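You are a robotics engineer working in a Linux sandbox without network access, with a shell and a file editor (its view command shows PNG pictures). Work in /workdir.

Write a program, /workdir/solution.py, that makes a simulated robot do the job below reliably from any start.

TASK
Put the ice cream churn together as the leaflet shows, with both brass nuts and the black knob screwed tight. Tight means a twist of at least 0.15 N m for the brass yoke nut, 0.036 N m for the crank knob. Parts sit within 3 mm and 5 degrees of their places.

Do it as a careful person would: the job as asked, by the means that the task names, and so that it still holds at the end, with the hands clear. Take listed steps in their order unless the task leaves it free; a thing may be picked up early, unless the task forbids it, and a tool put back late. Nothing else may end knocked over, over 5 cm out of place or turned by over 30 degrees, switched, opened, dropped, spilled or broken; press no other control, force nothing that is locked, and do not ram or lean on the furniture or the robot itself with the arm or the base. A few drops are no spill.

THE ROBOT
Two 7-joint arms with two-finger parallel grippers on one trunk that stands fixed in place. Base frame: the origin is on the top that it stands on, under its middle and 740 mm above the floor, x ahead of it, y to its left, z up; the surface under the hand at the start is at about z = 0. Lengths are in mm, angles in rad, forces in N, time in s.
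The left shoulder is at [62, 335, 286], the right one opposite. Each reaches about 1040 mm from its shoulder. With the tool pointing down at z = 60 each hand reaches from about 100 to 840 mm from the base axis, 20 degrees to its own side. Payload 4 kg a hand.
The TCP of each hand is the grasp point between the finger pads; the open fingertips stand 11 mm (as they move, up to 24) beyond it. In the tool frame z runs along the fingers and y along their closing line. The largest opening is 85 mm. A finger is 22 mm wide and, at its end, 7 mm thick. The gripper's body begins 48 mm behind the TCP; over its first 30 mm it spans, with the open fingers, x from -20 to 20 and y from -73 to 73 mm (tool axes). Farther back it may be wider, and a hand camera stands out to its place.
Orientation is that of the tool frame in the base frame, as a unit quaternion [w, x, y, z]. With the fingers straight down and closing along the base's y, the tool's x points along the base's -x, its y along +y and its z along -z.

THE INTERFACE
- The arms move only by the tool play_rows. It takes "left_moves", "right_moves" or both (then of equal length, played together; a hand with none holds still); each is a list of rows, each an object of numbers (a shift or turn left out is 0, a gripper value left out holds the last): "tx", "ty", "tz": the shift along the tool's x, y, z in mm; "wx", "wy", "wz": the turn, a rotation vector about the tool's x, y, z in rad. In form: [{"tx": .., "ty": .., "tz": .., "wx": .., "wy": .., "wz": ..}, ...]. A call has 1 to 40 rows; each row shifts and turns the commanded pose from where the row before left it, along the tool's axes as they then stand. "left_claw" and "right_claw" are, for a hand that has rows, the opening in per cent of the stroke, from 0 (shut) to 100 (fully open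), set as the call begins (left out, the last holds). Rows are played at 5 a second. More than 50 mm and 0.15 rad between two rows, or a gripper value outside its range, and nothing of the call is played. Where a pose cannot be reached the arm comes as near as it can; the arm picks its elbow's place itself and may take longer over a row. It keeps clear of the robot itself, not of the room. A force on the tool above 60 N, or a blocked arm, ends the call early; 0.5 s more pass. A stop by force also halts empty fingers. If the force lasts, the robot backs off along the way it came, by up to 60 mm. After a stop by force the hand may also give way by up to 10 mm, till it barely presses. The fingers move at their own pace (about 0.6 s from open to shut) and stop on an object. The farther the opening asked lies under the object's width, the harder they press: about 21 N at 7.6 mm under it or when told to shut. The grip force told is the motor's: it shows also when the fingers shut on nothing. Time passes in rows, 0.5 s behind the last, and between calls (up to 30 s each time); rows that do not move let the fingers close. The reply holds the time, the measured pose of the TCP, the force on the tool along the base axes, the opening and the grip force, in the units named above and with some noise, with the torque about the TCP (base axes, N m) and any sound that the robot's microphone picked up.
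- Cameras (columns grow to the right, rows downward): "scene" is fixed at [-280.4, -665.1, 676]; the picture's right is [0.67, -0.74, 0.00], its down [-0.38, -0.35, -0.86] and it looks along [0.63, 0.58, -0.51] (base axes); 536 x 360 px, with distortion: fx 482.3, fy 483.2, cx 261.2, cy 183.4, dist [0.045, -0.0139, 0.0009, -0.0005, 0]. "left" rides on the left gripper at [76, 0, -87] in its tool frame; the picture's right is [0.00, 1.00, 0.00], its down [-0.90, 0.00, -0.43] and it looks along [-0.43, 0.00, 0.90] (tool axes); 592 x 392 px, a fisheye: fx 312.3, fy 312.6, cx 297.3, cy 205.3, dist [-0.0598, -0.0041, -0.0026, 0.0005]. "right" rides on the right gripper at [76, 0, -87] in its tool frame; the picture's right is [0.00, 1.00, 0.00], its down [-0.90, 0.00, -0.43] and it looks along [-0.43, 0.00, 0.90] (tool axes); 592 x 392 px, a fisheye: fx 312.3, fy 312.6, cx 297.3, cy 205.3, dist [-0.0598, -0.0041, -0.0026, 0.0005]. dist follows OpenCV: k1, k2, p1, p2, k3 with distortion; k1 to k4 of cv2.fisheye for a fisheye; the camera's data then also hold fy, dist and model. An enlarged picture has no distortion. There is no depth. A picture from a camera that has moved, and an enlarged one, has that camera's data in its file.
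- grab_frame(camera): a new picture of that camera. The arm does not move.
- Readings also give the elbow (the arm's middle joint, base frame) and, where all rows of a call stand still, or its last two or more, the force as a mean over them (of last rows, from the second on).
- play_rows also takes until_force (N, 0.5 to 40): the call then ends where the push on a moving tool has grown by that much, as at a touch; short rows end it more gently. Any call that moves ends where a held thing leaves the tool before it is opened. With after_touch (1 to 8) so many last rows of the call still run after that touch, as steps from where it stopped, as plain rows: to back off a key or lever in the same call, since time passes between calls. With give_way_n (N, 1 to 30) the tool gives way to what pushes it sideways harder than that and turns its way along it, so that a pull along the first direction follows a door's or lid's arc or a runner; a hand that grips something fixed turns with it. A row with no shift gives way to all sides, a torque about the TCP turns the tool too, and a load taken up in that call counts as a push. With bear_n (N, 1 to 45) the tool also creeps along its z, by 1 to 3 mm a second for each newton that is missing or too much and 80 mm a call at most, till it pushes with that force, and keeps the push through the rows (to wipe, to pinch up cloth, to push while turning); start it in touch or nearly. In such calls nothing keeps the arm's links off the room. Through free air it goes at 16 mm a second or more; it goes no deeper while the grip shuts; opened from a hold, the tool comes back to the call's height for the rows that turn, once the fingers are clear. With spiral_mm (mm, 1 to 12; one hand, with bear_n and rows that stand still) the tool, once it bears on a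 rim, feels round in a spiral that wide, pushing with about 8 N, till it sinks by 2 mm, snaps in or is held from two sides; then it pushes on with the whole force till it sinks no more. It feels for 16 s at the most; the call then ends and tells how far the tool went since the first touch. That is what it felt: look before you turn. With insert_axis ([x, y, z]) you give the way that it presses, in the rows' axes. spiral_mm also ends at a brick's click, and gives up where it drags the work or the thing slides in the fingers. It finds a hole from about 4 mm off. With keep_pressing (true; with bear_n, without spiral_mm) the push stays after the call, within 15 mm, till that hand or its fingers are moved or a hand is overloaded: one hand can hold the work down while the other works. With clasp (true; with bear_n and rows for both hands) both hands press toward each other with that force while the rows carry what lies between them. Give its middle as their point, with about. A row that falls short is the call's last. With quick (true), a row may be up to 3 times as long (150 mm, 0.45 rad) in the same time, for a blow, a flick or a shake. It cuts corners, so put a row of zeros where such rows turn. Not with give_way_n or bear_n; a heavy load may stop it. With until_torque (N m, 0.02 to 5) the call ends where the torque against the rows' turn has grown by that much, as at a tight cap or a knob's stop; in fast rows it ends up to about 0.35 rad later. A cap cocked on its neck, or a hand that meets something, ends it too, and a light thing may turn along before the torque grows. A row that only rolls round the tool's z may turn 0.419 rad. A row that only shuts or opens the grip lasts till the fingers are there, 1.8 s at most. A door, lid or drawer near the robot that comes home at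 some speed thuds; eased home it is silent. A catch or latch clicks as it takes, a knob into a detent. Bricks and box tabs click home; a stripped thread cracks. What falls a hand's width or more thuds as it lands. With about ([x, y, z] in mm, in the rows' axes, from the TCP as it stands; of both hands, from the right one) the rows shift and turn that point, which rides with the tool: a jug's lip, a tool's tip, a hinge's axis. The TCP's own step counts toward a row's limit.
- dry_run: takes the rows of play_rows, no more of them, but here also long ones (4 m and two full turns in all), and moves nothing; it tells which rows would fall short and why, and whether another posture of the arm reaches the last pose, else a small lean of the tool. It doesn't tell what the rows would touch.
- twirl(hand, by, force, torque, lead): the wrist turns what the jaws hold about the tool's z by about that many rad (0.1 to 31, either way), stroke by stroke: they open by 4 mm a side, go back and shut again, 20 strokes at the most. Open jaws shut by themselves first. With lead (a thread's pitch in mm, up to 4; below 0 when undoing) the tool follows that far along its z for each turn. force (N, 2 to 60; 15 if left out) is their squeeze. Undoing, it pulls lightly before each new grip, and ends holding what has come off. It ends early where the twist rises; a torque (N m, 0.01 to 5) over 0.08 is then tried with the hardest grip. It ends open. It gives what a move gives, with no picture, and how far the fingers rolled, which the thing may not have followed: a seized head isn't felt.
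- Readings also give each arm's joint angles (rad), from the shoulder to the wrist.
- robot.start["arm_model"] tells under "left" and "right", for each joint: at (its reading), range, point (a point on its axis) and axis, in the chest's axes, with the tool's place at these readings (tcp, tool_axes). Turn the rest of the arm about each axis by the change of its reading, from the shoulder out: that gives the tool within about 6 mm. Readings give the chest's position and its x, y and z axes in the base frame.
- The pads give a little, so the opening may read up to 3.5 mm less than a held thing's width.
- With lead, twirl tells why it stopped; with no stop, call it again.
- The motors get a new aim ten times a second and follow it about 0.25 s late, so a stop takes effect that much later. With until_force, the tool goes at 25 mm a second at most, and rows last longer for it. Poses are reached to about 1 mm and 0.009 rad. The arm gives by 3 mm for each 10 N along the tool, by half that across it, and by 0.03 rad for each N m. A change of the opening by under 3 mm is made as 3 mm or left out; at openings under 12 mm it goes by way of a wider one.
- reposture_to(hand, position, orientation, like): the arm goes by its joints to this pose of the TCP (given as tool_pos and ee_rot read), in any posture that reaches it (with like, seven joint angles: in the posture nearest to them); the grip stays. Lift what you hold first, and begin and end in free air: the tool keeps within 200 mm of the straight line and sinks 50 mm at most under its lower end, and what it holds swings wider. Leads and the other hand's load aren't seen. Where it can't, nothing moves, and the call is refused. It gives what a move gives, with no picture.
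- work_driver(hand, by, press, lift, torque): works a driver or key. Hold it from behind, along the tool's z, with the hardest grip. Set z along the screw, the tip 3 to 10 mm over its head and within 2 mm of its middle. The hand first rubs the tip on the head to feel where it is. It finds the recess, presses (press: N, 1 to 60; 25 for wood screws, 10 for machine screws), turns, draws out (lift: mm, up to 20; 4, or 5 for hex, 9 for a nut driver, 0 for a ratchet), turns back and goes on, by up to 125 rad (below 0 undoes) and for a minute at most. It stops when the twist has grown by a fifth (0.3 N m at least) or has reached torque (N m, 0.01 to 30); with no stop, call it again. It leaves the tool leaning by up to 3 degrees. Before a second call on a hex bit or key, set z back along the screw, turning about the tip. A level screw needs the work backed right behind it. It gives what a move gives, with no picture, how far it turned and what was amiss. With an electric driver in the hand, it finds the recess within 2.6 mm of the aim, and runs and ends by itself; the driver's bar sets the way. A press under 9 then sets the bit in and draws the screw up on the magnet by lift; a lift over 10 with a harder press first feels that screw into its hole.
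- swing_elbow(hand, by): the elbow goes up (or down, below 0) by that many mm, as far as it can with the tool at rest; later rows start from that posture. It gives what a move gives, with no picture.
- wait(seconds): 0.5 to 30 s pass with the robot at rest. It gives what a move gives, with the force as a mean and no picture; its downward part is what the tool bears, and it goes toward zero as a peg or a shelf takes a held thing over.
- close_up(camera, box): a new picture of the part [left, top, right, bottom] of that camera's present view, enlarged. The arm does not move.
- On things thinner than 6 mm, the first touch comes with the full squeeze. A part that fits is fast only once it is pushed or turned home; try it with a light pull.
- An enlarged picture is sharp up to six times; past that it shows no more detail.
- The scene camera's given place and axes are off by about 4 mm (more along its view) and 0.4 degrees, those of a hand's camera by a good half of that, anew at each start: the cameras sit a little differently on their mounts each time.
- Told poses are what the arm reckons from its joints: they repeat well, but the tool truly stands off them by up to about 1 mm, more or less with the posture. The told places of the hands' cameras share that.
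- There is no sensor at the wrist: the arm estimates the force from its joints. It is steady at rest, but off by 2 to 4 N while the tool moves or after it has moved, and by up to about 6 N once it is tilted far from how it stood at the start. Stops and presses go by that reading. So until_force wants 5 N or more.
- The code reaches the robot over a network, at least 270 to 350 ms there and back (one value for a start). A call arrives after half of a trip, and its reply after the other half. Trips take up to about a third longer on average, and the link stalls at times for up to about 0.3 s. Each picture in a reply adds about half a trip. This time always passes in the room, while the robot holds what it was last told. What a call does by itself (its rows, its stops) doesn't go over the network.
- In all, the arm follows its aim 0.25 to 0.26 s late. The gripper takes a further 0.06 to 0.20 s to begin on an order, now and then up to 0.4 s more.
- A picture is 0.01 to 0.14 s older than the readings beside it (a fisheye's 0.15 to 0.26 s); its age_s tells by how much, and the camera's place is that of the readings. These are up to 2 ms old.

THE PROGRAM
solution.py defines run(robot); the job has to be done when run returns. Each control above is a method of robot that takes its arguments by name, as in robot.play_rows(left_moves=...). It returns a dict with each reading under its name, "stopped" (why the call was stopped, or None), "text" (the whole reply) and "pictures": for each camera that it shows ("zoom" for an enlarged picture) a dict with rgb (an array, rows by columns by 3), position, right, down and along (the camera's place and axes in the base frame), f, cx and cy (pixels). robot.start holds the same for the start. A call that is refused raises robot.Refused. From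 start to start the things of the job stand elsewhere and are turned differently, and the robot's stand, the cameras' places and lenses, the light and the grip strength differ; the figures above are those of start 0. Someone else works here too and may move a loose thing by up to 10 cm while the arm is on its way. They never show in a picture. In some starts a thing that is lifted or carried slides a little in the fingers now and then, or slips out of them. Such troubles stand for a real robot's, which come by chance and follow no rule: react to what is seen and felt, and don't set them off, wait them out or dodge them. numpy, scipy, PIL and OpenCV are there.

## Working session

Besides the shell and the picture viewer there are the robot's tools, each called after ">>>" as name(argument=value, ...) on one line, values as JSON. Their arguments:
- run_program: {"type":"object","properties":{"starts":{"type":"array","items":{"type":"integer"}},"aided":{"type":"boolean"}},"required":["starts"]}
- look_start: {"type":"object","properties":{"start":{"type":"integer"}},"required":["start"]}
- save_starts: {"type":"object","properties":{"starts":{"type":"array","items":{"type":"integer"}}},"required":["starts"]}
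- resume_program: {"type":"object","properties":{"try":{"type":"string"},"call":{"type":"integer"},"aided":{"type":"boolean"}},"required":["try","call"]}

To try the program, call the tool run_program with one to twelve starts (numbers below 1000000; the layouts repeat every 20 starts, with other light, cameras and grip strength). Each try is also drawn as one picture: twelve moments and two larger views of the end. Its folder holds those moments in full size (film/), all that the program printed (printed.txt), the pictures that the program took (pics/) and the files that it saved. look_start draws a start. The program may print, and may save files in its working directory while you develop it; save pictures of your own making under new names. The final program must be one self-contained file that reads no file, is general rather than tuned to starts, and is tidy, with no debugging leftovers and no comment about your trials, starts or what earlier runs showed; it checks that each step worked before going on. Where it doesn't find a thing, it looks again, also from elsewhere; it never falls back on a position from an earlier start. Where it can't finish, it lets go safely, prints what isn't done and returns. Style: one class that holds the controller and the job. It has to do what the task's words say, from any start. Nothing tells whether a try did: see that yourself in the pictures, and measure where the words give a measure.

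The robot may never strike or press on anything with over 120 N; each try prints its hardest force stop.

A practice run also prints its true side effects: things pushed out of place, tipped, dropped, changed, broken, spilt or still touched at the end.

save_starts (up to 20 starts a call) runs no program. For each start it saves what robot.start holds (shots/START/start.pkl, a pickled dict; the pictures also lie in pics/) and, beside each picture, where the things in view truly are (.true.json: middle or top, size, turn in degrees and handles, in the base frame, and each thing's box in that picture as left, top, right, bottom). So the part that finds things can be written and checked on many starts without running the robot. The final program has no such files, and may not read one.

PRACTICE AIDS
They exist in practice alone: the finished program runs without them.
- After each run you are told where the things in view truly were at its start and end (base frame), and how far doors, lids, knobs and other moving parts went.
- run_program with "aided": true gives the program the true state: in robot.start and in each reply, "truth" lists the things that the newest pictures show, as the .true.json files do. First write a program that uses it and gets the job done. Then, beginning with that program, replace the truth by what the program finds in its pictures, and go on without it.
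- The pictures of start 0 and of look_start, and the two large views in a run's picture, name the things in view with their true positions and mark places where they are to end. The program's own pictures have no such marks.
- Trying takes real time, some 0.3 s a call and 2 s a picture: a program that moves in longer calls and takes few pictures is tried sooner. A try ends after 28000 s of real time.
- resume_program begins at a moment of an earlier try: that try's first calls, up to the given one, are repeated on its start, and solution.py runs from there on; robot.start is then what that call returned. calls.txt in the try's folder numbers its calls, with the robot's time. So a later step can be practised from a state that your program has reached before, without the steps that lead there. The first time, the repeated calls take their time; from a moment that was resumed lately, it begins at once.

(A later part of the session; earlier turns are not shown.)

View /workdir/tmp/last.png

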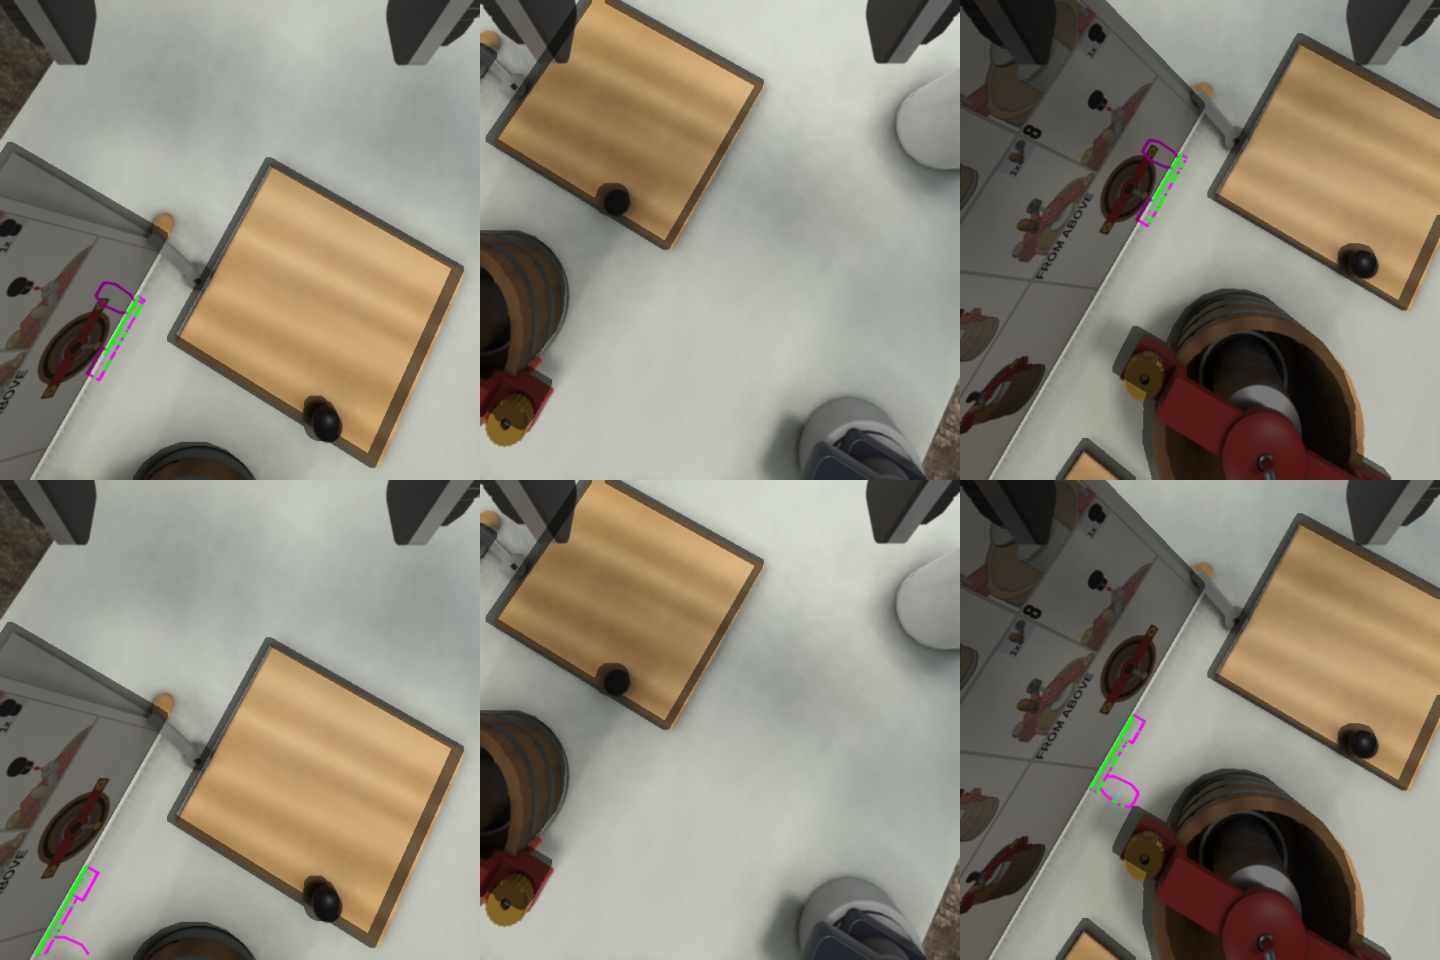

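```bash
cd /workdir && ls && wc -l src/*.py && cat dev/build.sh
```

```text
__pycache__
dev
pics
runs
shots
solution.py
src
start0
tmp
  241 src/a_geom.py
  170 src/b_parts.py
  167 src/c_fit.py
  187 src/cs_search.py
   78 src/d_arm.py
  187 src/e_plan.py
  929 src/f_job.py
 1959 total
#!/bin/bash
cd /workdir; cat src/*.py "$@" > solution.py; python3 -m py_compile solution.py && wc -l solution.py
```

```bash
cd /workdir && cat src/f_job.py
```

```text
# ---------------------------------------------------------------- the job

ORDER = ("can", "dasher", "cover", "yoke", *NUTS, "crank", "knob")

# For each part: the height of its foot when it is put in place, and when it first meets the churn.
SEATS = {"can": (14, 144), "dasher": (18, 144), "cover": (116, 183), "yoke": (124, 164),
         NUTS[0]: (136, 144), NUTS[1]: (136, 144), "crank": (159, 183), "knob": (175.3, 183)}
SCREWED_DOWN = {NUTS[0]: 129.5, NUTS[1]: 129.5, "knob": 171.2}
LEVEL_DOUBT = (0.003, 0.003, 0.1, 3, 3, 0.7)
ALL_ROUND = np.arange(0, 360, 30) * DEG
FINE = (2, 1.2, 0.7, 0.4, 0.25, 0.25)
TRUNK = (-100, 0)


class ChurnBuilder:
    """Drives the robot and does the job. A step that goes wrong raises RuntimeError and is tried anew."""

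    def __init__(self, robot):
        self.robot, self.state = robot, robot.start
        self.arms, self.cameras = {}, {}
        for hand in HANDS:
            picture = robot.start["pictures"][hand]
            self.arms[hand] = arm_layout(robot.start["arm_model"][hand], robot.start["chest position"])
            self.cameras[hand] = Record(lens=make_view(picture, None), offset=np.eye(4),
                                        mount=inverse(self.tool(hand)) @ told_pose(picture))
        self.things = catalogue()
        self.pillars = robot_shape([arm.shoulder for arm in self.arms.values()]).cloud
        self.stud, self.stud_sides = stud_shape(), {}
        self.mounted, self.offered = set(), set()
        self.load = self.holder = None
        self.parked, self.mishaps = set(), dict.fromkeys(HANDS, 0)
        self.surveys = 0

    # ------------------------------------------------------------ the arms

    def call(self, name, **arguments):
        reply = getattr(self.robot, name)(**arguments)
        if "clock" in reply:
            self.state = reply
        return reply

    def tool(self, hand):
        w, x, y, z = self.state[hand + "_ee_rot"]
        return frame(*Rotation.from_quat([x, y, z, w]).as_matrix().T, self.state[hand + "_tool_pos"])

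    def opening(self, hand):
        return self.state[hand + "_gripper_width"]

    def joints(self, hand):
        return np.array(self.state[hand + "_joint angles"])

    def carries(self, hand):
        return self.load is not None and self.load.hand == hand

    def free_hands(self):
        return [hand for hand in HANDS if not self.carries(hand) and hand != self.holder]

    def play(self, hand, rows, opening=None, **options):
        """Plays rows. Tells whether a touch ended them."""
        if opening is not None:
            options[hand + "_claw"] = float(np.clip(100 * opening / WIDE_OPEN, 0, 100))
        self.parked.discard(hand)
        for first in range(0, len(rows), 40):
            reply = self.call("play_rows", **{hand + "_moves": rows[first:first + 40]}, **options)
            short = "out of reach" in reply["text"]
            if reply["stopped"] or short:
                break
        self.check_load(hand, reply["stopped"])
        if short or reply["stopped"] and not options.keys() & {"until_force", "bear_n"}:
            raise RuntimeError(f"the {hand} arm stopped short: {reply['stopped'] or 'out of reach'}")
        return bool(reply["stopped"])

    def check_load(self, hand, stopped):
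        if self.carries(hand):
            if stopped:
                self.call("wait", seconds=0.5)
            if self.opening(hand) < self.load.site.width - 5:
                name, self.load = self.load.name, None
                raise RuntimeError(f"the {name} slipped out of the fingers")

    def move(self, hand, *goals, step=45, **options):
        """Goes in straight lines through the goals."""
        poses = [self.tool(hand)]
        for goal in goals:
            if not np.allclose(goal, poses[-1], atol=1e-3):
                poses += between(poses[-1], goal, step)
        return len(poses) > 1 and self.play(hand, rows_through(poses), **options)

    def roll(self, hand, angle, **options):
        count = int(abs(angle) / 0.41) + 1
        self.play(hand, [{"wz": float(angle / count)}] * count, **options)

    def set_fingers(self, hand, opening):
        self.play(hand, [{}], opening)

    def feel_down(self, hand, *goals):
        """Goes slowly through the goals, on a way that should be free."""
        if self.move(hand, *goals, until_force=12):
            self.move(hand, shift(0, 0, 8) @ self.tool(hand))
            raise RuntimeError(f"the {hand} hand met something on its way")

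    def others(self, *skipped):
        """The things whose places are known, but for the boards and those skipped."""
        return [(item.body, item.pose, 0.5) for name, item in self.things.items()
                if item.pose is not None and name not in (*BOARDS, *skipped)]

    def boards(self):
        return [self.things[name].pose for name in BOARDS if self.things[name].pose is not None]

    def scene(self, *skipped, extra=()):
        clouds = [apply(pose, body.cloud) for body, pose, _ in self.others(*skipped)]
        cloud = np.vstack([self.pillars, *extra, *clouds])
        return Record(cloud=cloud, columns=cloud.T.astype(np.float32, "C"), tree=cKDTree(cloud), boards=self.boards())

    def cargo(self, name, held):
        cloud = self.things[name].body.cloud
        return apply(held, cloud[::len(cloud) // 400 + 1])

    def effort(self, hand, tools):
        """What it costs a hand to go to each of these poses."""
        tools = np.asarray(tools)
        swing = np.array([angle_between(self.tool(hand), tool) for tool in tools])
        far = np.abs(tools[:, 1, 3] - self.arms[hand].shoulder[1]) / 400
        return strain(self.arms[hand], tools) + 0.15 * swing + far + 0.7 * (hand in self.parked)

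    def can_follow(self, hand, poses):
        rows = rows_through([self.tool(hand), *poses])
        return "would fall short" not in self.call("dry_run", **{hand + "_moves": rows})["text"]

    def travel(self, plan, may_swing=True):
        """Takes a hand up, across and down to the plan's goal, if from there it can go on through
        the poses that the plan holds under `then`, and up again."""
        hand, arm, tool, scene = plan.hand, self.arms[plan.hand], self.tool(plan.hand), self.scene()
        load = self.cargo(self.load.name, self.load.held) if self.carries(hand) else None
        width = self.opening(hand) if plan.opening is None else plan.opening
        exits = ways_out(scene, arm, tool, self.opening(hand), load)[1] or [[tool, raised(tool, CEILING, width, load)]]
        room, entries = ways_out(scene, arm, plan.goal, width, load)
        if room < -1:
            return False
        onward = [*plan.then, *(shift(0, 0, 80) @ pose for pose in plan.then[-1:])]

        def winding(path):
            roll = sum(row["wz"] for row in rows_through(path))
            return max(abs(self.joints(hand)[6] + arm.senses[6] * roll), 2) + 0.1 * abs(roll)

        for out, back in product(exits, entries):
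            paths = [way_across(scene, arm, out[-1], back[-1], width, load, long_way) for long_way in (False, True)]
            for path in sorted(filter(None, paths), key=winding):
                if self.can_follow(hand, [*out[1:], *path[:-1:3], path[-1], *back[::-1], *onward]):
                    self.move(hand, *out, path[0], step=25)
                    self.move(hand, *path[1:], opening=plan.opening, step=45 if load is None else 23)
                    return self.descend(plan, back)
        up, over = (raised(paths[-1][-1], CEILING + 120, width, load) for paths in (exits, entries))
        return (may_swing and self.swing(hand, [*exits[-1], up], [over, *entries[-1][::-1], *onward])
                and self.descend(plan, entries[-1]))

    def descend(self, plan, way_out):
        """Follows a way out backwards, feeling for anything in the way."""
        self.move(plan.hand, way_out[-1])
        if plan.opening is not None and abs(self.opening(plan.hand) - plan.opening) > 2.5:
            self.set_fingers(plan.hand, plan.opening)
        if not np.allclose(way_out[-1], plan.goal):
            self.feel_down(plan.hand, *way_out[-2::-1])
        return True

    def swing(self, hand, rise, path):
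        """Lifts a hand, and takes it by its joints to the start of a path, in a posture that suits all of that."""
        joints, room = postures(self.arms[hand], path)
        room = room.min(0) * (np.abs(np.diff(joints, axis=0)).max((0, 2)) < 3)
        if room.max() <= 0 or not self.can_follow(hand, rise[1:]):
            return False
        self.move(hand, *rise, step=25)
        cost = 0.1 * np.abs(joints[0] - self.joints(hand)).sum(-1) + norm(joints[0, :, :6:2])
        like = joints[0, (cost - 4 * np.minimum(room, 0.5) + 100 * (room <= 0)).argmin()]
        return self.reposture(hand, path[0], like) and self.can_follow(hand, path[1:])

    def reposture(self, hand, goal, like):
        x, y, z, w = Rotation.from_matrix(goal[:3, :3]).as_quat().tolist()
        try:
            self.call("reposture_to", hand=hand, position=goal[:3, 3].tolist(), orientation=[w, x, y, z],
                      like=like.tolist())
        except self.robot.Refused:
            return False
        self.check_load(hand, self.state["stopped"])
        return norm(self.tool(hand)[:3, 3] - goal[:3, 3]) < 5

    def park(self, hand):
        """Takes a hand out of the way, to its own side, and there unwinds the arm's rolling joints."""
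        if hand in self.parked or hand == self.holder:
            return
        side = np.sign(self.arms[hand].shoulder[1])
        for place, yaw in product(((480, 540, 400), (320, 560, 390)), (-150, 150, 90, -90)):
            goal = pointing_down(np.multiply(place, (1, side, 1)), side * yaw * DEG)
            if self.travel(Record(hand=hand, goal=goal, then=(), opening=None if self.carries(hand) else WIDE_OPEN)):
                plain = min(postures(self.arms[hand], [goal])[0][0], key=lambda joints: norm(joints[:6:2]))
                for _ in range(3):
                    if norm((plain - self.joints(hand))[:6:2]) > 1:
                        self.reposture(hand, goal, plain)
                self.parked.add(hand)
                return
        raise RuntimeError(f"the {hand} hand finds no way aside")

    def reach_first(self, plans, tries=10):
        """Travels to the goal of the first plan that works out, with the other hand out of the way."""
        failed = []
        for _, plan in plans:
            if any(plan.hand == other.hand and angle_between(plan.goal, other.goal) < 0.4
                   and norm(plan.goal[:3, 3] - other.goal[:3, 3]) < 130 for other in failed):
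                continue
            self.park(HANDS[plan.hand == HANDS[0]])
            if self.travel(plan, may_swing=not self.carries(plan.hand)):
                return plan
            failed.append(plan)
            if len(failed) == tries:
                break
        for plan in failed:
            if self.carries(plan.hand) and self.travel(plan):
                return plan
        return None

    # ------------------------------------------------------------ looking

    def picture(self, hand, centre, radius=None, settle=True):
        """A hand camera's enlarged view of a ball, or a wide one round its centre."""
        if settle:
            self.call("wait", seconds=0.5)
        camera, tool = self.cameras[hand], self.tool(hand)
        camera.lens.pose = tool @ camera.mount @ camera.offset
        size = np.array(camera.lens.image.shape[1::-1])
        half = 135
        if radius is not None:
            span = np.arcsin(min(1, radius / norm(centre - camera.lens.pose[:3, 3])))
            half = np.clip(camera.lens.focal[0] * span, 50, 170)
        middle = np.clip(project(camera.lens, np.array([centre], float))[0], half, size - half)
        box = [int(edge) for edge in (*(middle - half), *(middle + half))]
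        picture = self.call("close_up", camera=hand, box=box)["pictures"]["zoom"]
        fingers = hand_shape(hand_boxes(self.opening(hand))[:5])
        view = make_view(picture, told_pose(picture) @ camera.offset, [(fingers, tool, 0.5)])
        view.told, view.hand = told_pose(picture), hand
        return view

    def face(self, eye, target, hands=None, yaws=range(0, 360, 30)):
        """Brings the camera of a free hand to the eye point, facing the target. Gives that hand."""
        scene, options = self.scene(), []
        sight = unit(np.subtract(target, eye))
        for hand in hands or self.free_hands():
            for yaw, pitch in product(yaws, (-15, 0, 15, 30, 45)):
                tool = pointing_down((0, 0, 0), yaw * DEG, pitch * DEG)
                x, y, z = sight @ tool[:3, :3]
                ahead, aside = np.arctan2(-x, z) / DEG, np.arcsin(y) / DEG
                if 0 < ahead < 33 and abs(aside) < 20:
                    tool[:3, 3] = eye - apply(tool, self.cameras[hand].mount[:3, 3])
                    cost = (abs(ahead - 16) + abs(aside)) / 35 + abs(pitch) / 60 + self.effort(hand, [tool])[0]
                    options.append((cost, Record(hand=hand, goal=tool, then=(), opening=WIDE_OPEN)))
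        plans = cheapest_first(options, lambda plan: crowding(clearance(scene, plan.goal, WIDE_OPEN) - 5))
        plan = self.reach_first(plans, 4)
        return plan and plan.hand

    def survey(self):
        """Wide views of the whole table, from other places each time."""
        rows = ((300, 440), (480, 230), (350, 560))[self.surveys % 3]
        self.surveys += 1
        views = []
        for k, y in enumerate(range(-380, 541, 80)):
            spot = np.array([rows[k % 2], y, 0.0])
            if hand := self.face(spot + 448 * Z, spot):
                views.append(self.picture(hand, spot))
        if len(views) < 2:
            raise RuntimeError("the hands cannot get a view of the table")
        return views

    def set_up(self):
        """Finds the pail, learns from it how the cameras sit, and finds everything else."""
        self.clear_hands()
        views = self.survey()
        self.take_stock(views, ("pail", "leaflet"))
        pail = self.things["pail"]
        if pail.pose is None:
            raise RuntimeError("the pail is not to be seen")
        for hand in sorted(HANDS, key=self.parked.__contains__):
            centre, round_views = apply(pail.pose, (0, 0, 100)), []
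            for yaw in (45, 135, 225, 315):
                if self.face(centre - 76 * compass(yaw * DEG) + 265 * Z, centre, [hand], [yaw]):
                    round_views.append(self.picture(hand, centre, 115))
            pose, offset = calibrate(pail.body, with_lugs(pail.pose, round_views), round_views)
            if len(round_views) < 3 or agreement(pail.body, pose, round_views)[0] < 0.6:
                raise RuntimeError("the pail is not where it was")
            self.cameras[hand].offset = offset
            self.note("pail", pose)
        for view in views:
            view.pose = view.told @ self.cameras[view.hand].offset
        self.things["leaflet"].pose = None
        self.take_stock(views, ("leaflet", "basket", *BOARDS))
< truncated lines 294-641 >
...": (135, 115),
                          "crank": (170, 24), "knob": (175, 24)}.get(name, (138, 24))
        centre, views = np.array([*self.seat(name)[0][:2, 3], height]), []
        for side in (45, -45):
            self.move(hand, hover @ shift(0, side, 0))
            views.append(self.picture(hand, centre, radius))
            views[-1].blockers.append((self.things[name].body, self.tool(hand) @ self.load.held, 1.5))
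        self.move(hand, hover)
        scores = []
        for support in supports:
            item, others = self.things[support], self.others(support)
            starts = [item.pose @ turn(Z * spin * DEG) for spin in ((0, 22, -22, 45) if name == "crank" else (0,))]
            doubt = (0.01, 0.01, 0.2, 3, 3, 0.7) if support == "dasher" else LEVEL_DOUBT
            pose, score = best_fit(item.body, starts, views, doubt, others)
            scores.append(score)
            if score > 0.3:
                self.note(support, pose)
        seat = self.seat(name)[0]
        if name in NUTS:
            others = self.others("pail")
            stud = fit(self.stud, upright(seat[:3, 3] * (1, 1, 0)), views, (0.002, 0.002, 0.01, 2, 2, 1), others)
            scores.append(agreement(self.stud, stud, views, others)[0])
            seat[:2, 3] = apply(stud, Z * STUD_TOP)[:2]
        if scores[0] < 0.3:
            self.take_stock(self.survey(), self.loose_things())
            raise RuntimeError(f"the place for the {name} is not where it was")
        entry = apply(self.things["dasher"].pose, Z * DASHER_TOP) if name in ("cover", "yoke") else seat[:3, 3]
        return seat, entry

    def insert(self, name):
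        """Brings the load to its seat on the churn and lets go of it there."""
        load = self.load
        plan = self.reach_first(self.seat_plans(load.hand, name, load.site, load.held, self.scene()))
        if plan is None:
            self.set_down()
            raise RuntimeError(f"the {name} cannot be mounted in this grip")
        hand, (height, meets) = load.hand, SEATS[name]
        self.offered.add(name)
        seat, entry = self.sight_seat(name)
        seat = seat @ turn(Z * plan.turn)

        def tool_at(place, z):
            return upright((*place[:2], z), heading(seat)) @ inverse(load.held)

        for _ in range(3):
            change = self.look_in_hand()
            self.move(hand, tool_at(entry, meets + 16))
            if change < 4:
                break
        halfway = (height + meets) / 2 + 3 * (meets - height > 20)
        way_in = tool_at(entry, meets - 6), tool_at(seat[:3, 3], halfway), tool_at(seat[:3, 3], height - 6)
        touched = self.move(hand, *way_in, until_force=7)
        if touched and self.load_height() > height + 3:
            down = (-Z @ self.tool(hand)[:3, :3]).tolist()
            self.play(hand, [{}] * 2, bear_n=6, spiral_mm=3, insert_axis=down)
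            if self.load_height() > height + 3:
                self.move(hand, shift(0, 0, height - 6 - self.load_height()) @ self.tool(hand), until_force=7)
        if not touched or abs(self.load_height() - height) > 3.5:
            self.move(hand, shift(0, 0, meets + 20 - self.load_height()) @ self.tool(hand), step=25)
            self.set_down()
            raise RuntimeError(f"the {name} did not go home")
        self.let_go(hand, load.site.width + SPARE)
        self.things[name].pose = seat
        self.mounted.add(name)

    def load_height(self):
        return (self.tool(self.load.hand) @ self.load.held)[2, 3]

    def in_place(self, name):
        """Whether a part, as last measured, sits where it belongs."""
        pose = inverse(self.things["pail"].pose) @ self.things[name].pose
        off = norm(pose[:2, 3] - (self.stud_sides.get(name, 0) * STUD_X, 0))
        low, high = SCREWED_DOWN.get(name, SEATS[name][0]), SEATS[name][0]
        slack, slant = {"can": (2.2, 3), "dasher": (5, 4), "yoke": (3, 3)}.get(name, (4, 10))
        if name == "yoke":
            off = max(off, STUD_X * abs(pose[1, 0]))
        return off < slack and lean(pose) < slant * DEG and low - 3.5 < pose[2, 3] < high + 3.5

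    def make_room(self, name):
        """Moves the nearest loose part away from one that no hand can get at, and doubts that one's place."""
        item = self.things[name]
        cloud = cKDTree(apply(item.pose, item.body.cloud))
        gaps = {other: cloud.query(apply(self.things[other].pose, self.things[other].body.cloud))[0].min()
                for other in self.loose_things() if other in ORDER and self.things[other].pose is not None}
        gaps[name] = 60
        if (nearest := min(gaps, key=gaps.get)) != name:
            self.locate(nearest)
            if self.pick(nearest):
                self.set_down()
        else:
            item.pose = None

    def mount(self, name):
        """One attempt to get a part into its place; it ends with the part seen there."""
        for _ in range(6):
            if self.load is not None and self.load.name != name:
                self.set_down()
            if self.load is None:
                self.locate(name)
                if name in NUTS and name not in self.stud_sides:
                    nearer = np.sign(apply(inverse(self.things["pail"].pose), self.things[name].pose[:3, 3])[0])
                    self.stud_sides[name] = -sum(self.stud_sides.values()) or nearer
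                if self.in_place(name):
                    self.mounted.add(name)
                    return
                if not (plan := self.pick(name)):
                    self.make_room(name)
                    raise RuntimeError(f"no hand could get at the {name}")
                if not plan.direct:
                    self.set_down()
                    continue
            self.insert(name)
        raise RuntimeError(f"the {name} does not stay in its place")

    # ------------------------------------------------------------ screwing

    def turning_plans(self, place, yaws, sweeps, opening, scene, hands):
        """Ways to stand a hand upright at the place, at a yaw from which it can roll through one of the sweeps."""
        options = []
        for hand, yaw, (rank, sweep) in product(hands, yaws, enumerate(sweeps)):
            tool = pointing_down(place, yaw)
            arc = [tool @ turn(Z * angle) for angle in np.linspace(0, sweep, int(abs(sweep) / 0.6) + 2)[1:]]
            joints, room = postures(self.arms[hand], [tool, *arc])
            smooth = np.abs(np.diff(joints, axis=0)).max((0, 2)) < 3
            cramped = max(0, 0.45 - (room.min(0) * smooth).max())
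            singular = max(0, 0.5 - np.abs(joints[0, :, 1]).min())    # upper arm nearly upright
            cost = self.effort(hand, [tool])[0] + 4 * cramped + 10 * singular + 2 * (rank + self.mishaps[hand])
            options.append((cost, Record(hand=hand, goal=tool, then=arc, opening=opening, sweep=sweep)))
        return cheapest_first(options, lambda plan: crowding(least_room(scene, [plan.goal, *plan.then], opening)))

    def stand_over(self, place, yaws, sweeps, opening, scene):
        """Brings a free hand to where it can turn a part, with its elbow well clear of the trunk."""
        for _ in range(3):
            plan = self.reach_first(self.turning_plans(place, yaws, sweeps, opening, scene, self.free_hands()), 16)
            if plan is None:
                break
            if norm(np.subtract(self.state[plan.hand + "_elbow"][:2], TRUNK)) > 180:
                return plan
            self.mishaps[plan.hand] += 1
            self.park(plan.hand)
        raise RuntimeError("no hand has room to turn there")

    def spin_down(self, name):
        """Twists shut fingertips on a nut's top till it sinks no more: the yoke leaves no room to grip and turn."""
        top = apply(self.things[name].pose, 17 * Z)
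        plan = self.stand_over(top + Z * (fingertip(0) + 6), ALL_ROUND, (4.7, 3.1, 1.6), 0, self.scene(name))
        hand, start, turned, heights = plan.hand, plan.goal, [0.0], []
        while turned[-1] < 80 and len(heights) < 50:
            if not self.move(hand, shift(0, 0, -13) @ start, until_force=5):
                break
            heights.append(self.tool(hand)[2, 3])
            start = shift(0, 0, heights[-1] + 4 - start[2, 3]) @ start
            if turned[-1] > 12 and np.interp(turned[-1] - 12, turned, heights) < heights[-1] + 0.5:
                break
            sweep = min(plan.sweep, 2.7 - self.arms[hand].senses[6] * self.joints(hand)[6])
            self.roll(hand, sweep, bear_n=6)
            rolled = (heading(inverse(start) @ self.tool(hand)) + 0.5) % (2 * np.pi) - 0.5
            self.move(hand, start @ turn(Z * rolled))
            self.roll(hand, -rolled)
            turned.append(turned[-1] + rolled)
        self.move(hand, shift(0, 0, 15) @ start)

    def twist(self, hand, tries, start=None, **arguments):
        """Turns what is between the fingers, each time from the start pose if one is given.
        Tells whether it resisted with the torque asked twice running."""
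        stops = 0
        for _ in range(tries):
            stopped = self.call("twirl", hand=hand, **arguments)["stopped"]
            if stopped and "rose to the torque" not in stopped:
                self.mishaps[hand] += 1
                self.let_go(hand, 38 if self.opening(hand) > 15 else 0)
                raise RuntimeError(f"the turning was cut short: {stopped}")
            stops = stops + 1 if stopped else 0
            if start is not None:
                self.move(hand, start)
            if stops == 2:
                break
        return stops == 2

    def tighten_nut(self, name):
        item = self.things[name]
        for torque in (0.25, 0.23, 0.21, 0.2):
            for spin in range(3):
                if item.pose[2, 3] > SCREWED_DOWN[name] + 1.7 or (spin == 0 and torque < 0.24):
                    self.spin_down(name)
                    self.mount(name)
            place = apply(item.pose, Z * (5 + fingertip(27)))
            yaws = heading(self.things["pail"].pose) + np.array([15, 195]) * DEG
            plan = self.stand_over(place, yaws, (0.65,), 38, self.scene(name, "yoke", "pail"))
            tight = self.twist(plan.hand, 7, plan.goal, by=0.5, torque=torque, lead=1)
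            self.let_go(plan.hand, 38)
            if tight:
                return
        raise RuntimeError(f"the {name} does not come tight")

    def holder_plans(self, axis):
        """Ways to lay shut fingers in the handle's path, from the side, clear of a hand that turns the knob."""
        turner = hand_shape(hand_boxes(36), 12).cloud
        swept = [apply(pointing_down(axis + 36 * Z, yaw * DEG), turner) for yaw in range(0, 360, 20)]
        scene, options = self.scene(extra=swept), []
        for hand, side, slope, way in product(HANDS, np.arange(0, 360, 15) * DEG, (15, 25), (1, -1)):
            inward, along = -unit(compass(side) + np.tan(slope * DEG) * Z), way * np.cross(Z, compass(side))
            path = np.array([*axis[:2], 187]) + CRANK_REACH * compass(side)
            tool = frame(np.cross(along, inward), along, inward, path - (fingertip(0) - 10) * inward)
            plan = Record(hand=hand, goal=tool @ shift(0, 0, -RUN_UP), then=[tool], opening=0)
            options.append((self.effort(hand, [tool])[0], plan))
        return cheapest_first(options, lambda plan: crowding(least_room(scene, [plan.goal, *plan.then], 0)))

    def tighten_knob(self):
        """One hand stops the crank's handle while the other screws the knob down."""
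        knob = self.things["knob"].pose[:3, 3]
        stop = self.reach_first(self.holder_plans(knob), 16)
        if stop is None:
            raise RuntimeError("no hand can stop the crank")
        self.feel_down(stop.hand, stop.then[0])
        self.holder = stop.hand
        try:
            plan = self.stand_over(knob + Z * (12 + fingertip(26)), ALL_ROUND, (2.0,), 36, self.scene("knob"))
            tight = self.twist(plan.hand, 12, by=25, torque=0.15, lead=0.8)
            self.let_go(plan.hand, 36)
            self.park(plan.hand)
        finally:
            self.holder = None
        self.let_go(stop.hand, 0)
        if not tight:
            raise RuntimeError("the knob does not come tight")

    def tighten(self, name):
        """One attempt to screw a nut or the knob tight; it ends with the part seen screwed down."""
        self.mount(name)
        if name in NUTS:
            self.tighten_nut(name)
        else:
            self.tighten_knob()
        self.things[name].pose[2, 3] = SCREWED_DOWN[name]
        self.locate(name)
        if not self.in_place(name) or self.things[name].pose[2, 3] > SCREWED_DOWN[name] + 2.5:
            raise RuntimeError(f"the {name} is not down on its seat")

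    def set_crank(self):
        """Turns the crank by its knob till it stands across the yoke, as in the leaflet."""
        for _ in range(5):
            self.locate("crank")
            crank, knob = self.things["crank"], self.things["knob"].pose[:3, 3]
            angle = wrap(heading(crank.pose) - heading(self.things["pail"].pose) - np.pi / 2 - 1.2, np.pi) + 1.2
            if abs(angle) < 2 * DEG:
                return
            plan = self.stand_over(knob + Z * (14 + fingertip(26)), ALL_ROUND, (angle,), 34,
                                   self.scene("knob", "crank"))
            self.set_fingers(plan.hand, 0)
            self.roll(plan.hand, angle)
            crank.pose = crank.pose @ turn(-Z * angle)
            self.let_go(plan.hand, 34)
        raise RuntimeError("the crank does not stay across the yoke")

    # ------------------------------------------------------------ the whole

    def persist(self, step, *arguments, attempts=5):
        """Tries a step till it works. Tells whether it did."""
        for attempt in range(attempts):
            try:
                if attempt in (2, 4):
                    self.clear_hands()
                step(*arguments)
                return True
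            except (RuntimeError, ValueError, self.robot.Refused) as trouble:
                print(f"Setback: {trouble}.")
        return False

    def clear_hands(self):
        if self.load is not None:
            self.set_down()
        for hand in HANDS:
            self.park(hand)

    def build(self):
        steps = [("find the parts", self.set_up, ())]
        for name in (*ORDER[:6], NUTS[0], *ORDER[6:]):
            verb, step = ("tighten", self.tighten) if name in SCREWED_DOWN else ("mount", self.mount)
            steps.append((f"{verb} the {name}", step, (name,)))
        steps.append(("set the crank across the yoke", self.set_crank, ()))
        while steps and self.persist(steps[0][1], *steps[0][2]):
            print(f"Done: {steps.pop(0)[0]}.")
        self.persist(self.clear_hands, attempts=3)
        print("Not done: " + "; ".join(step[0] for step in steps) + "." if steps else "The churn is put together.")


def run(robot):
    ChurnBuilder(robot).build()
```

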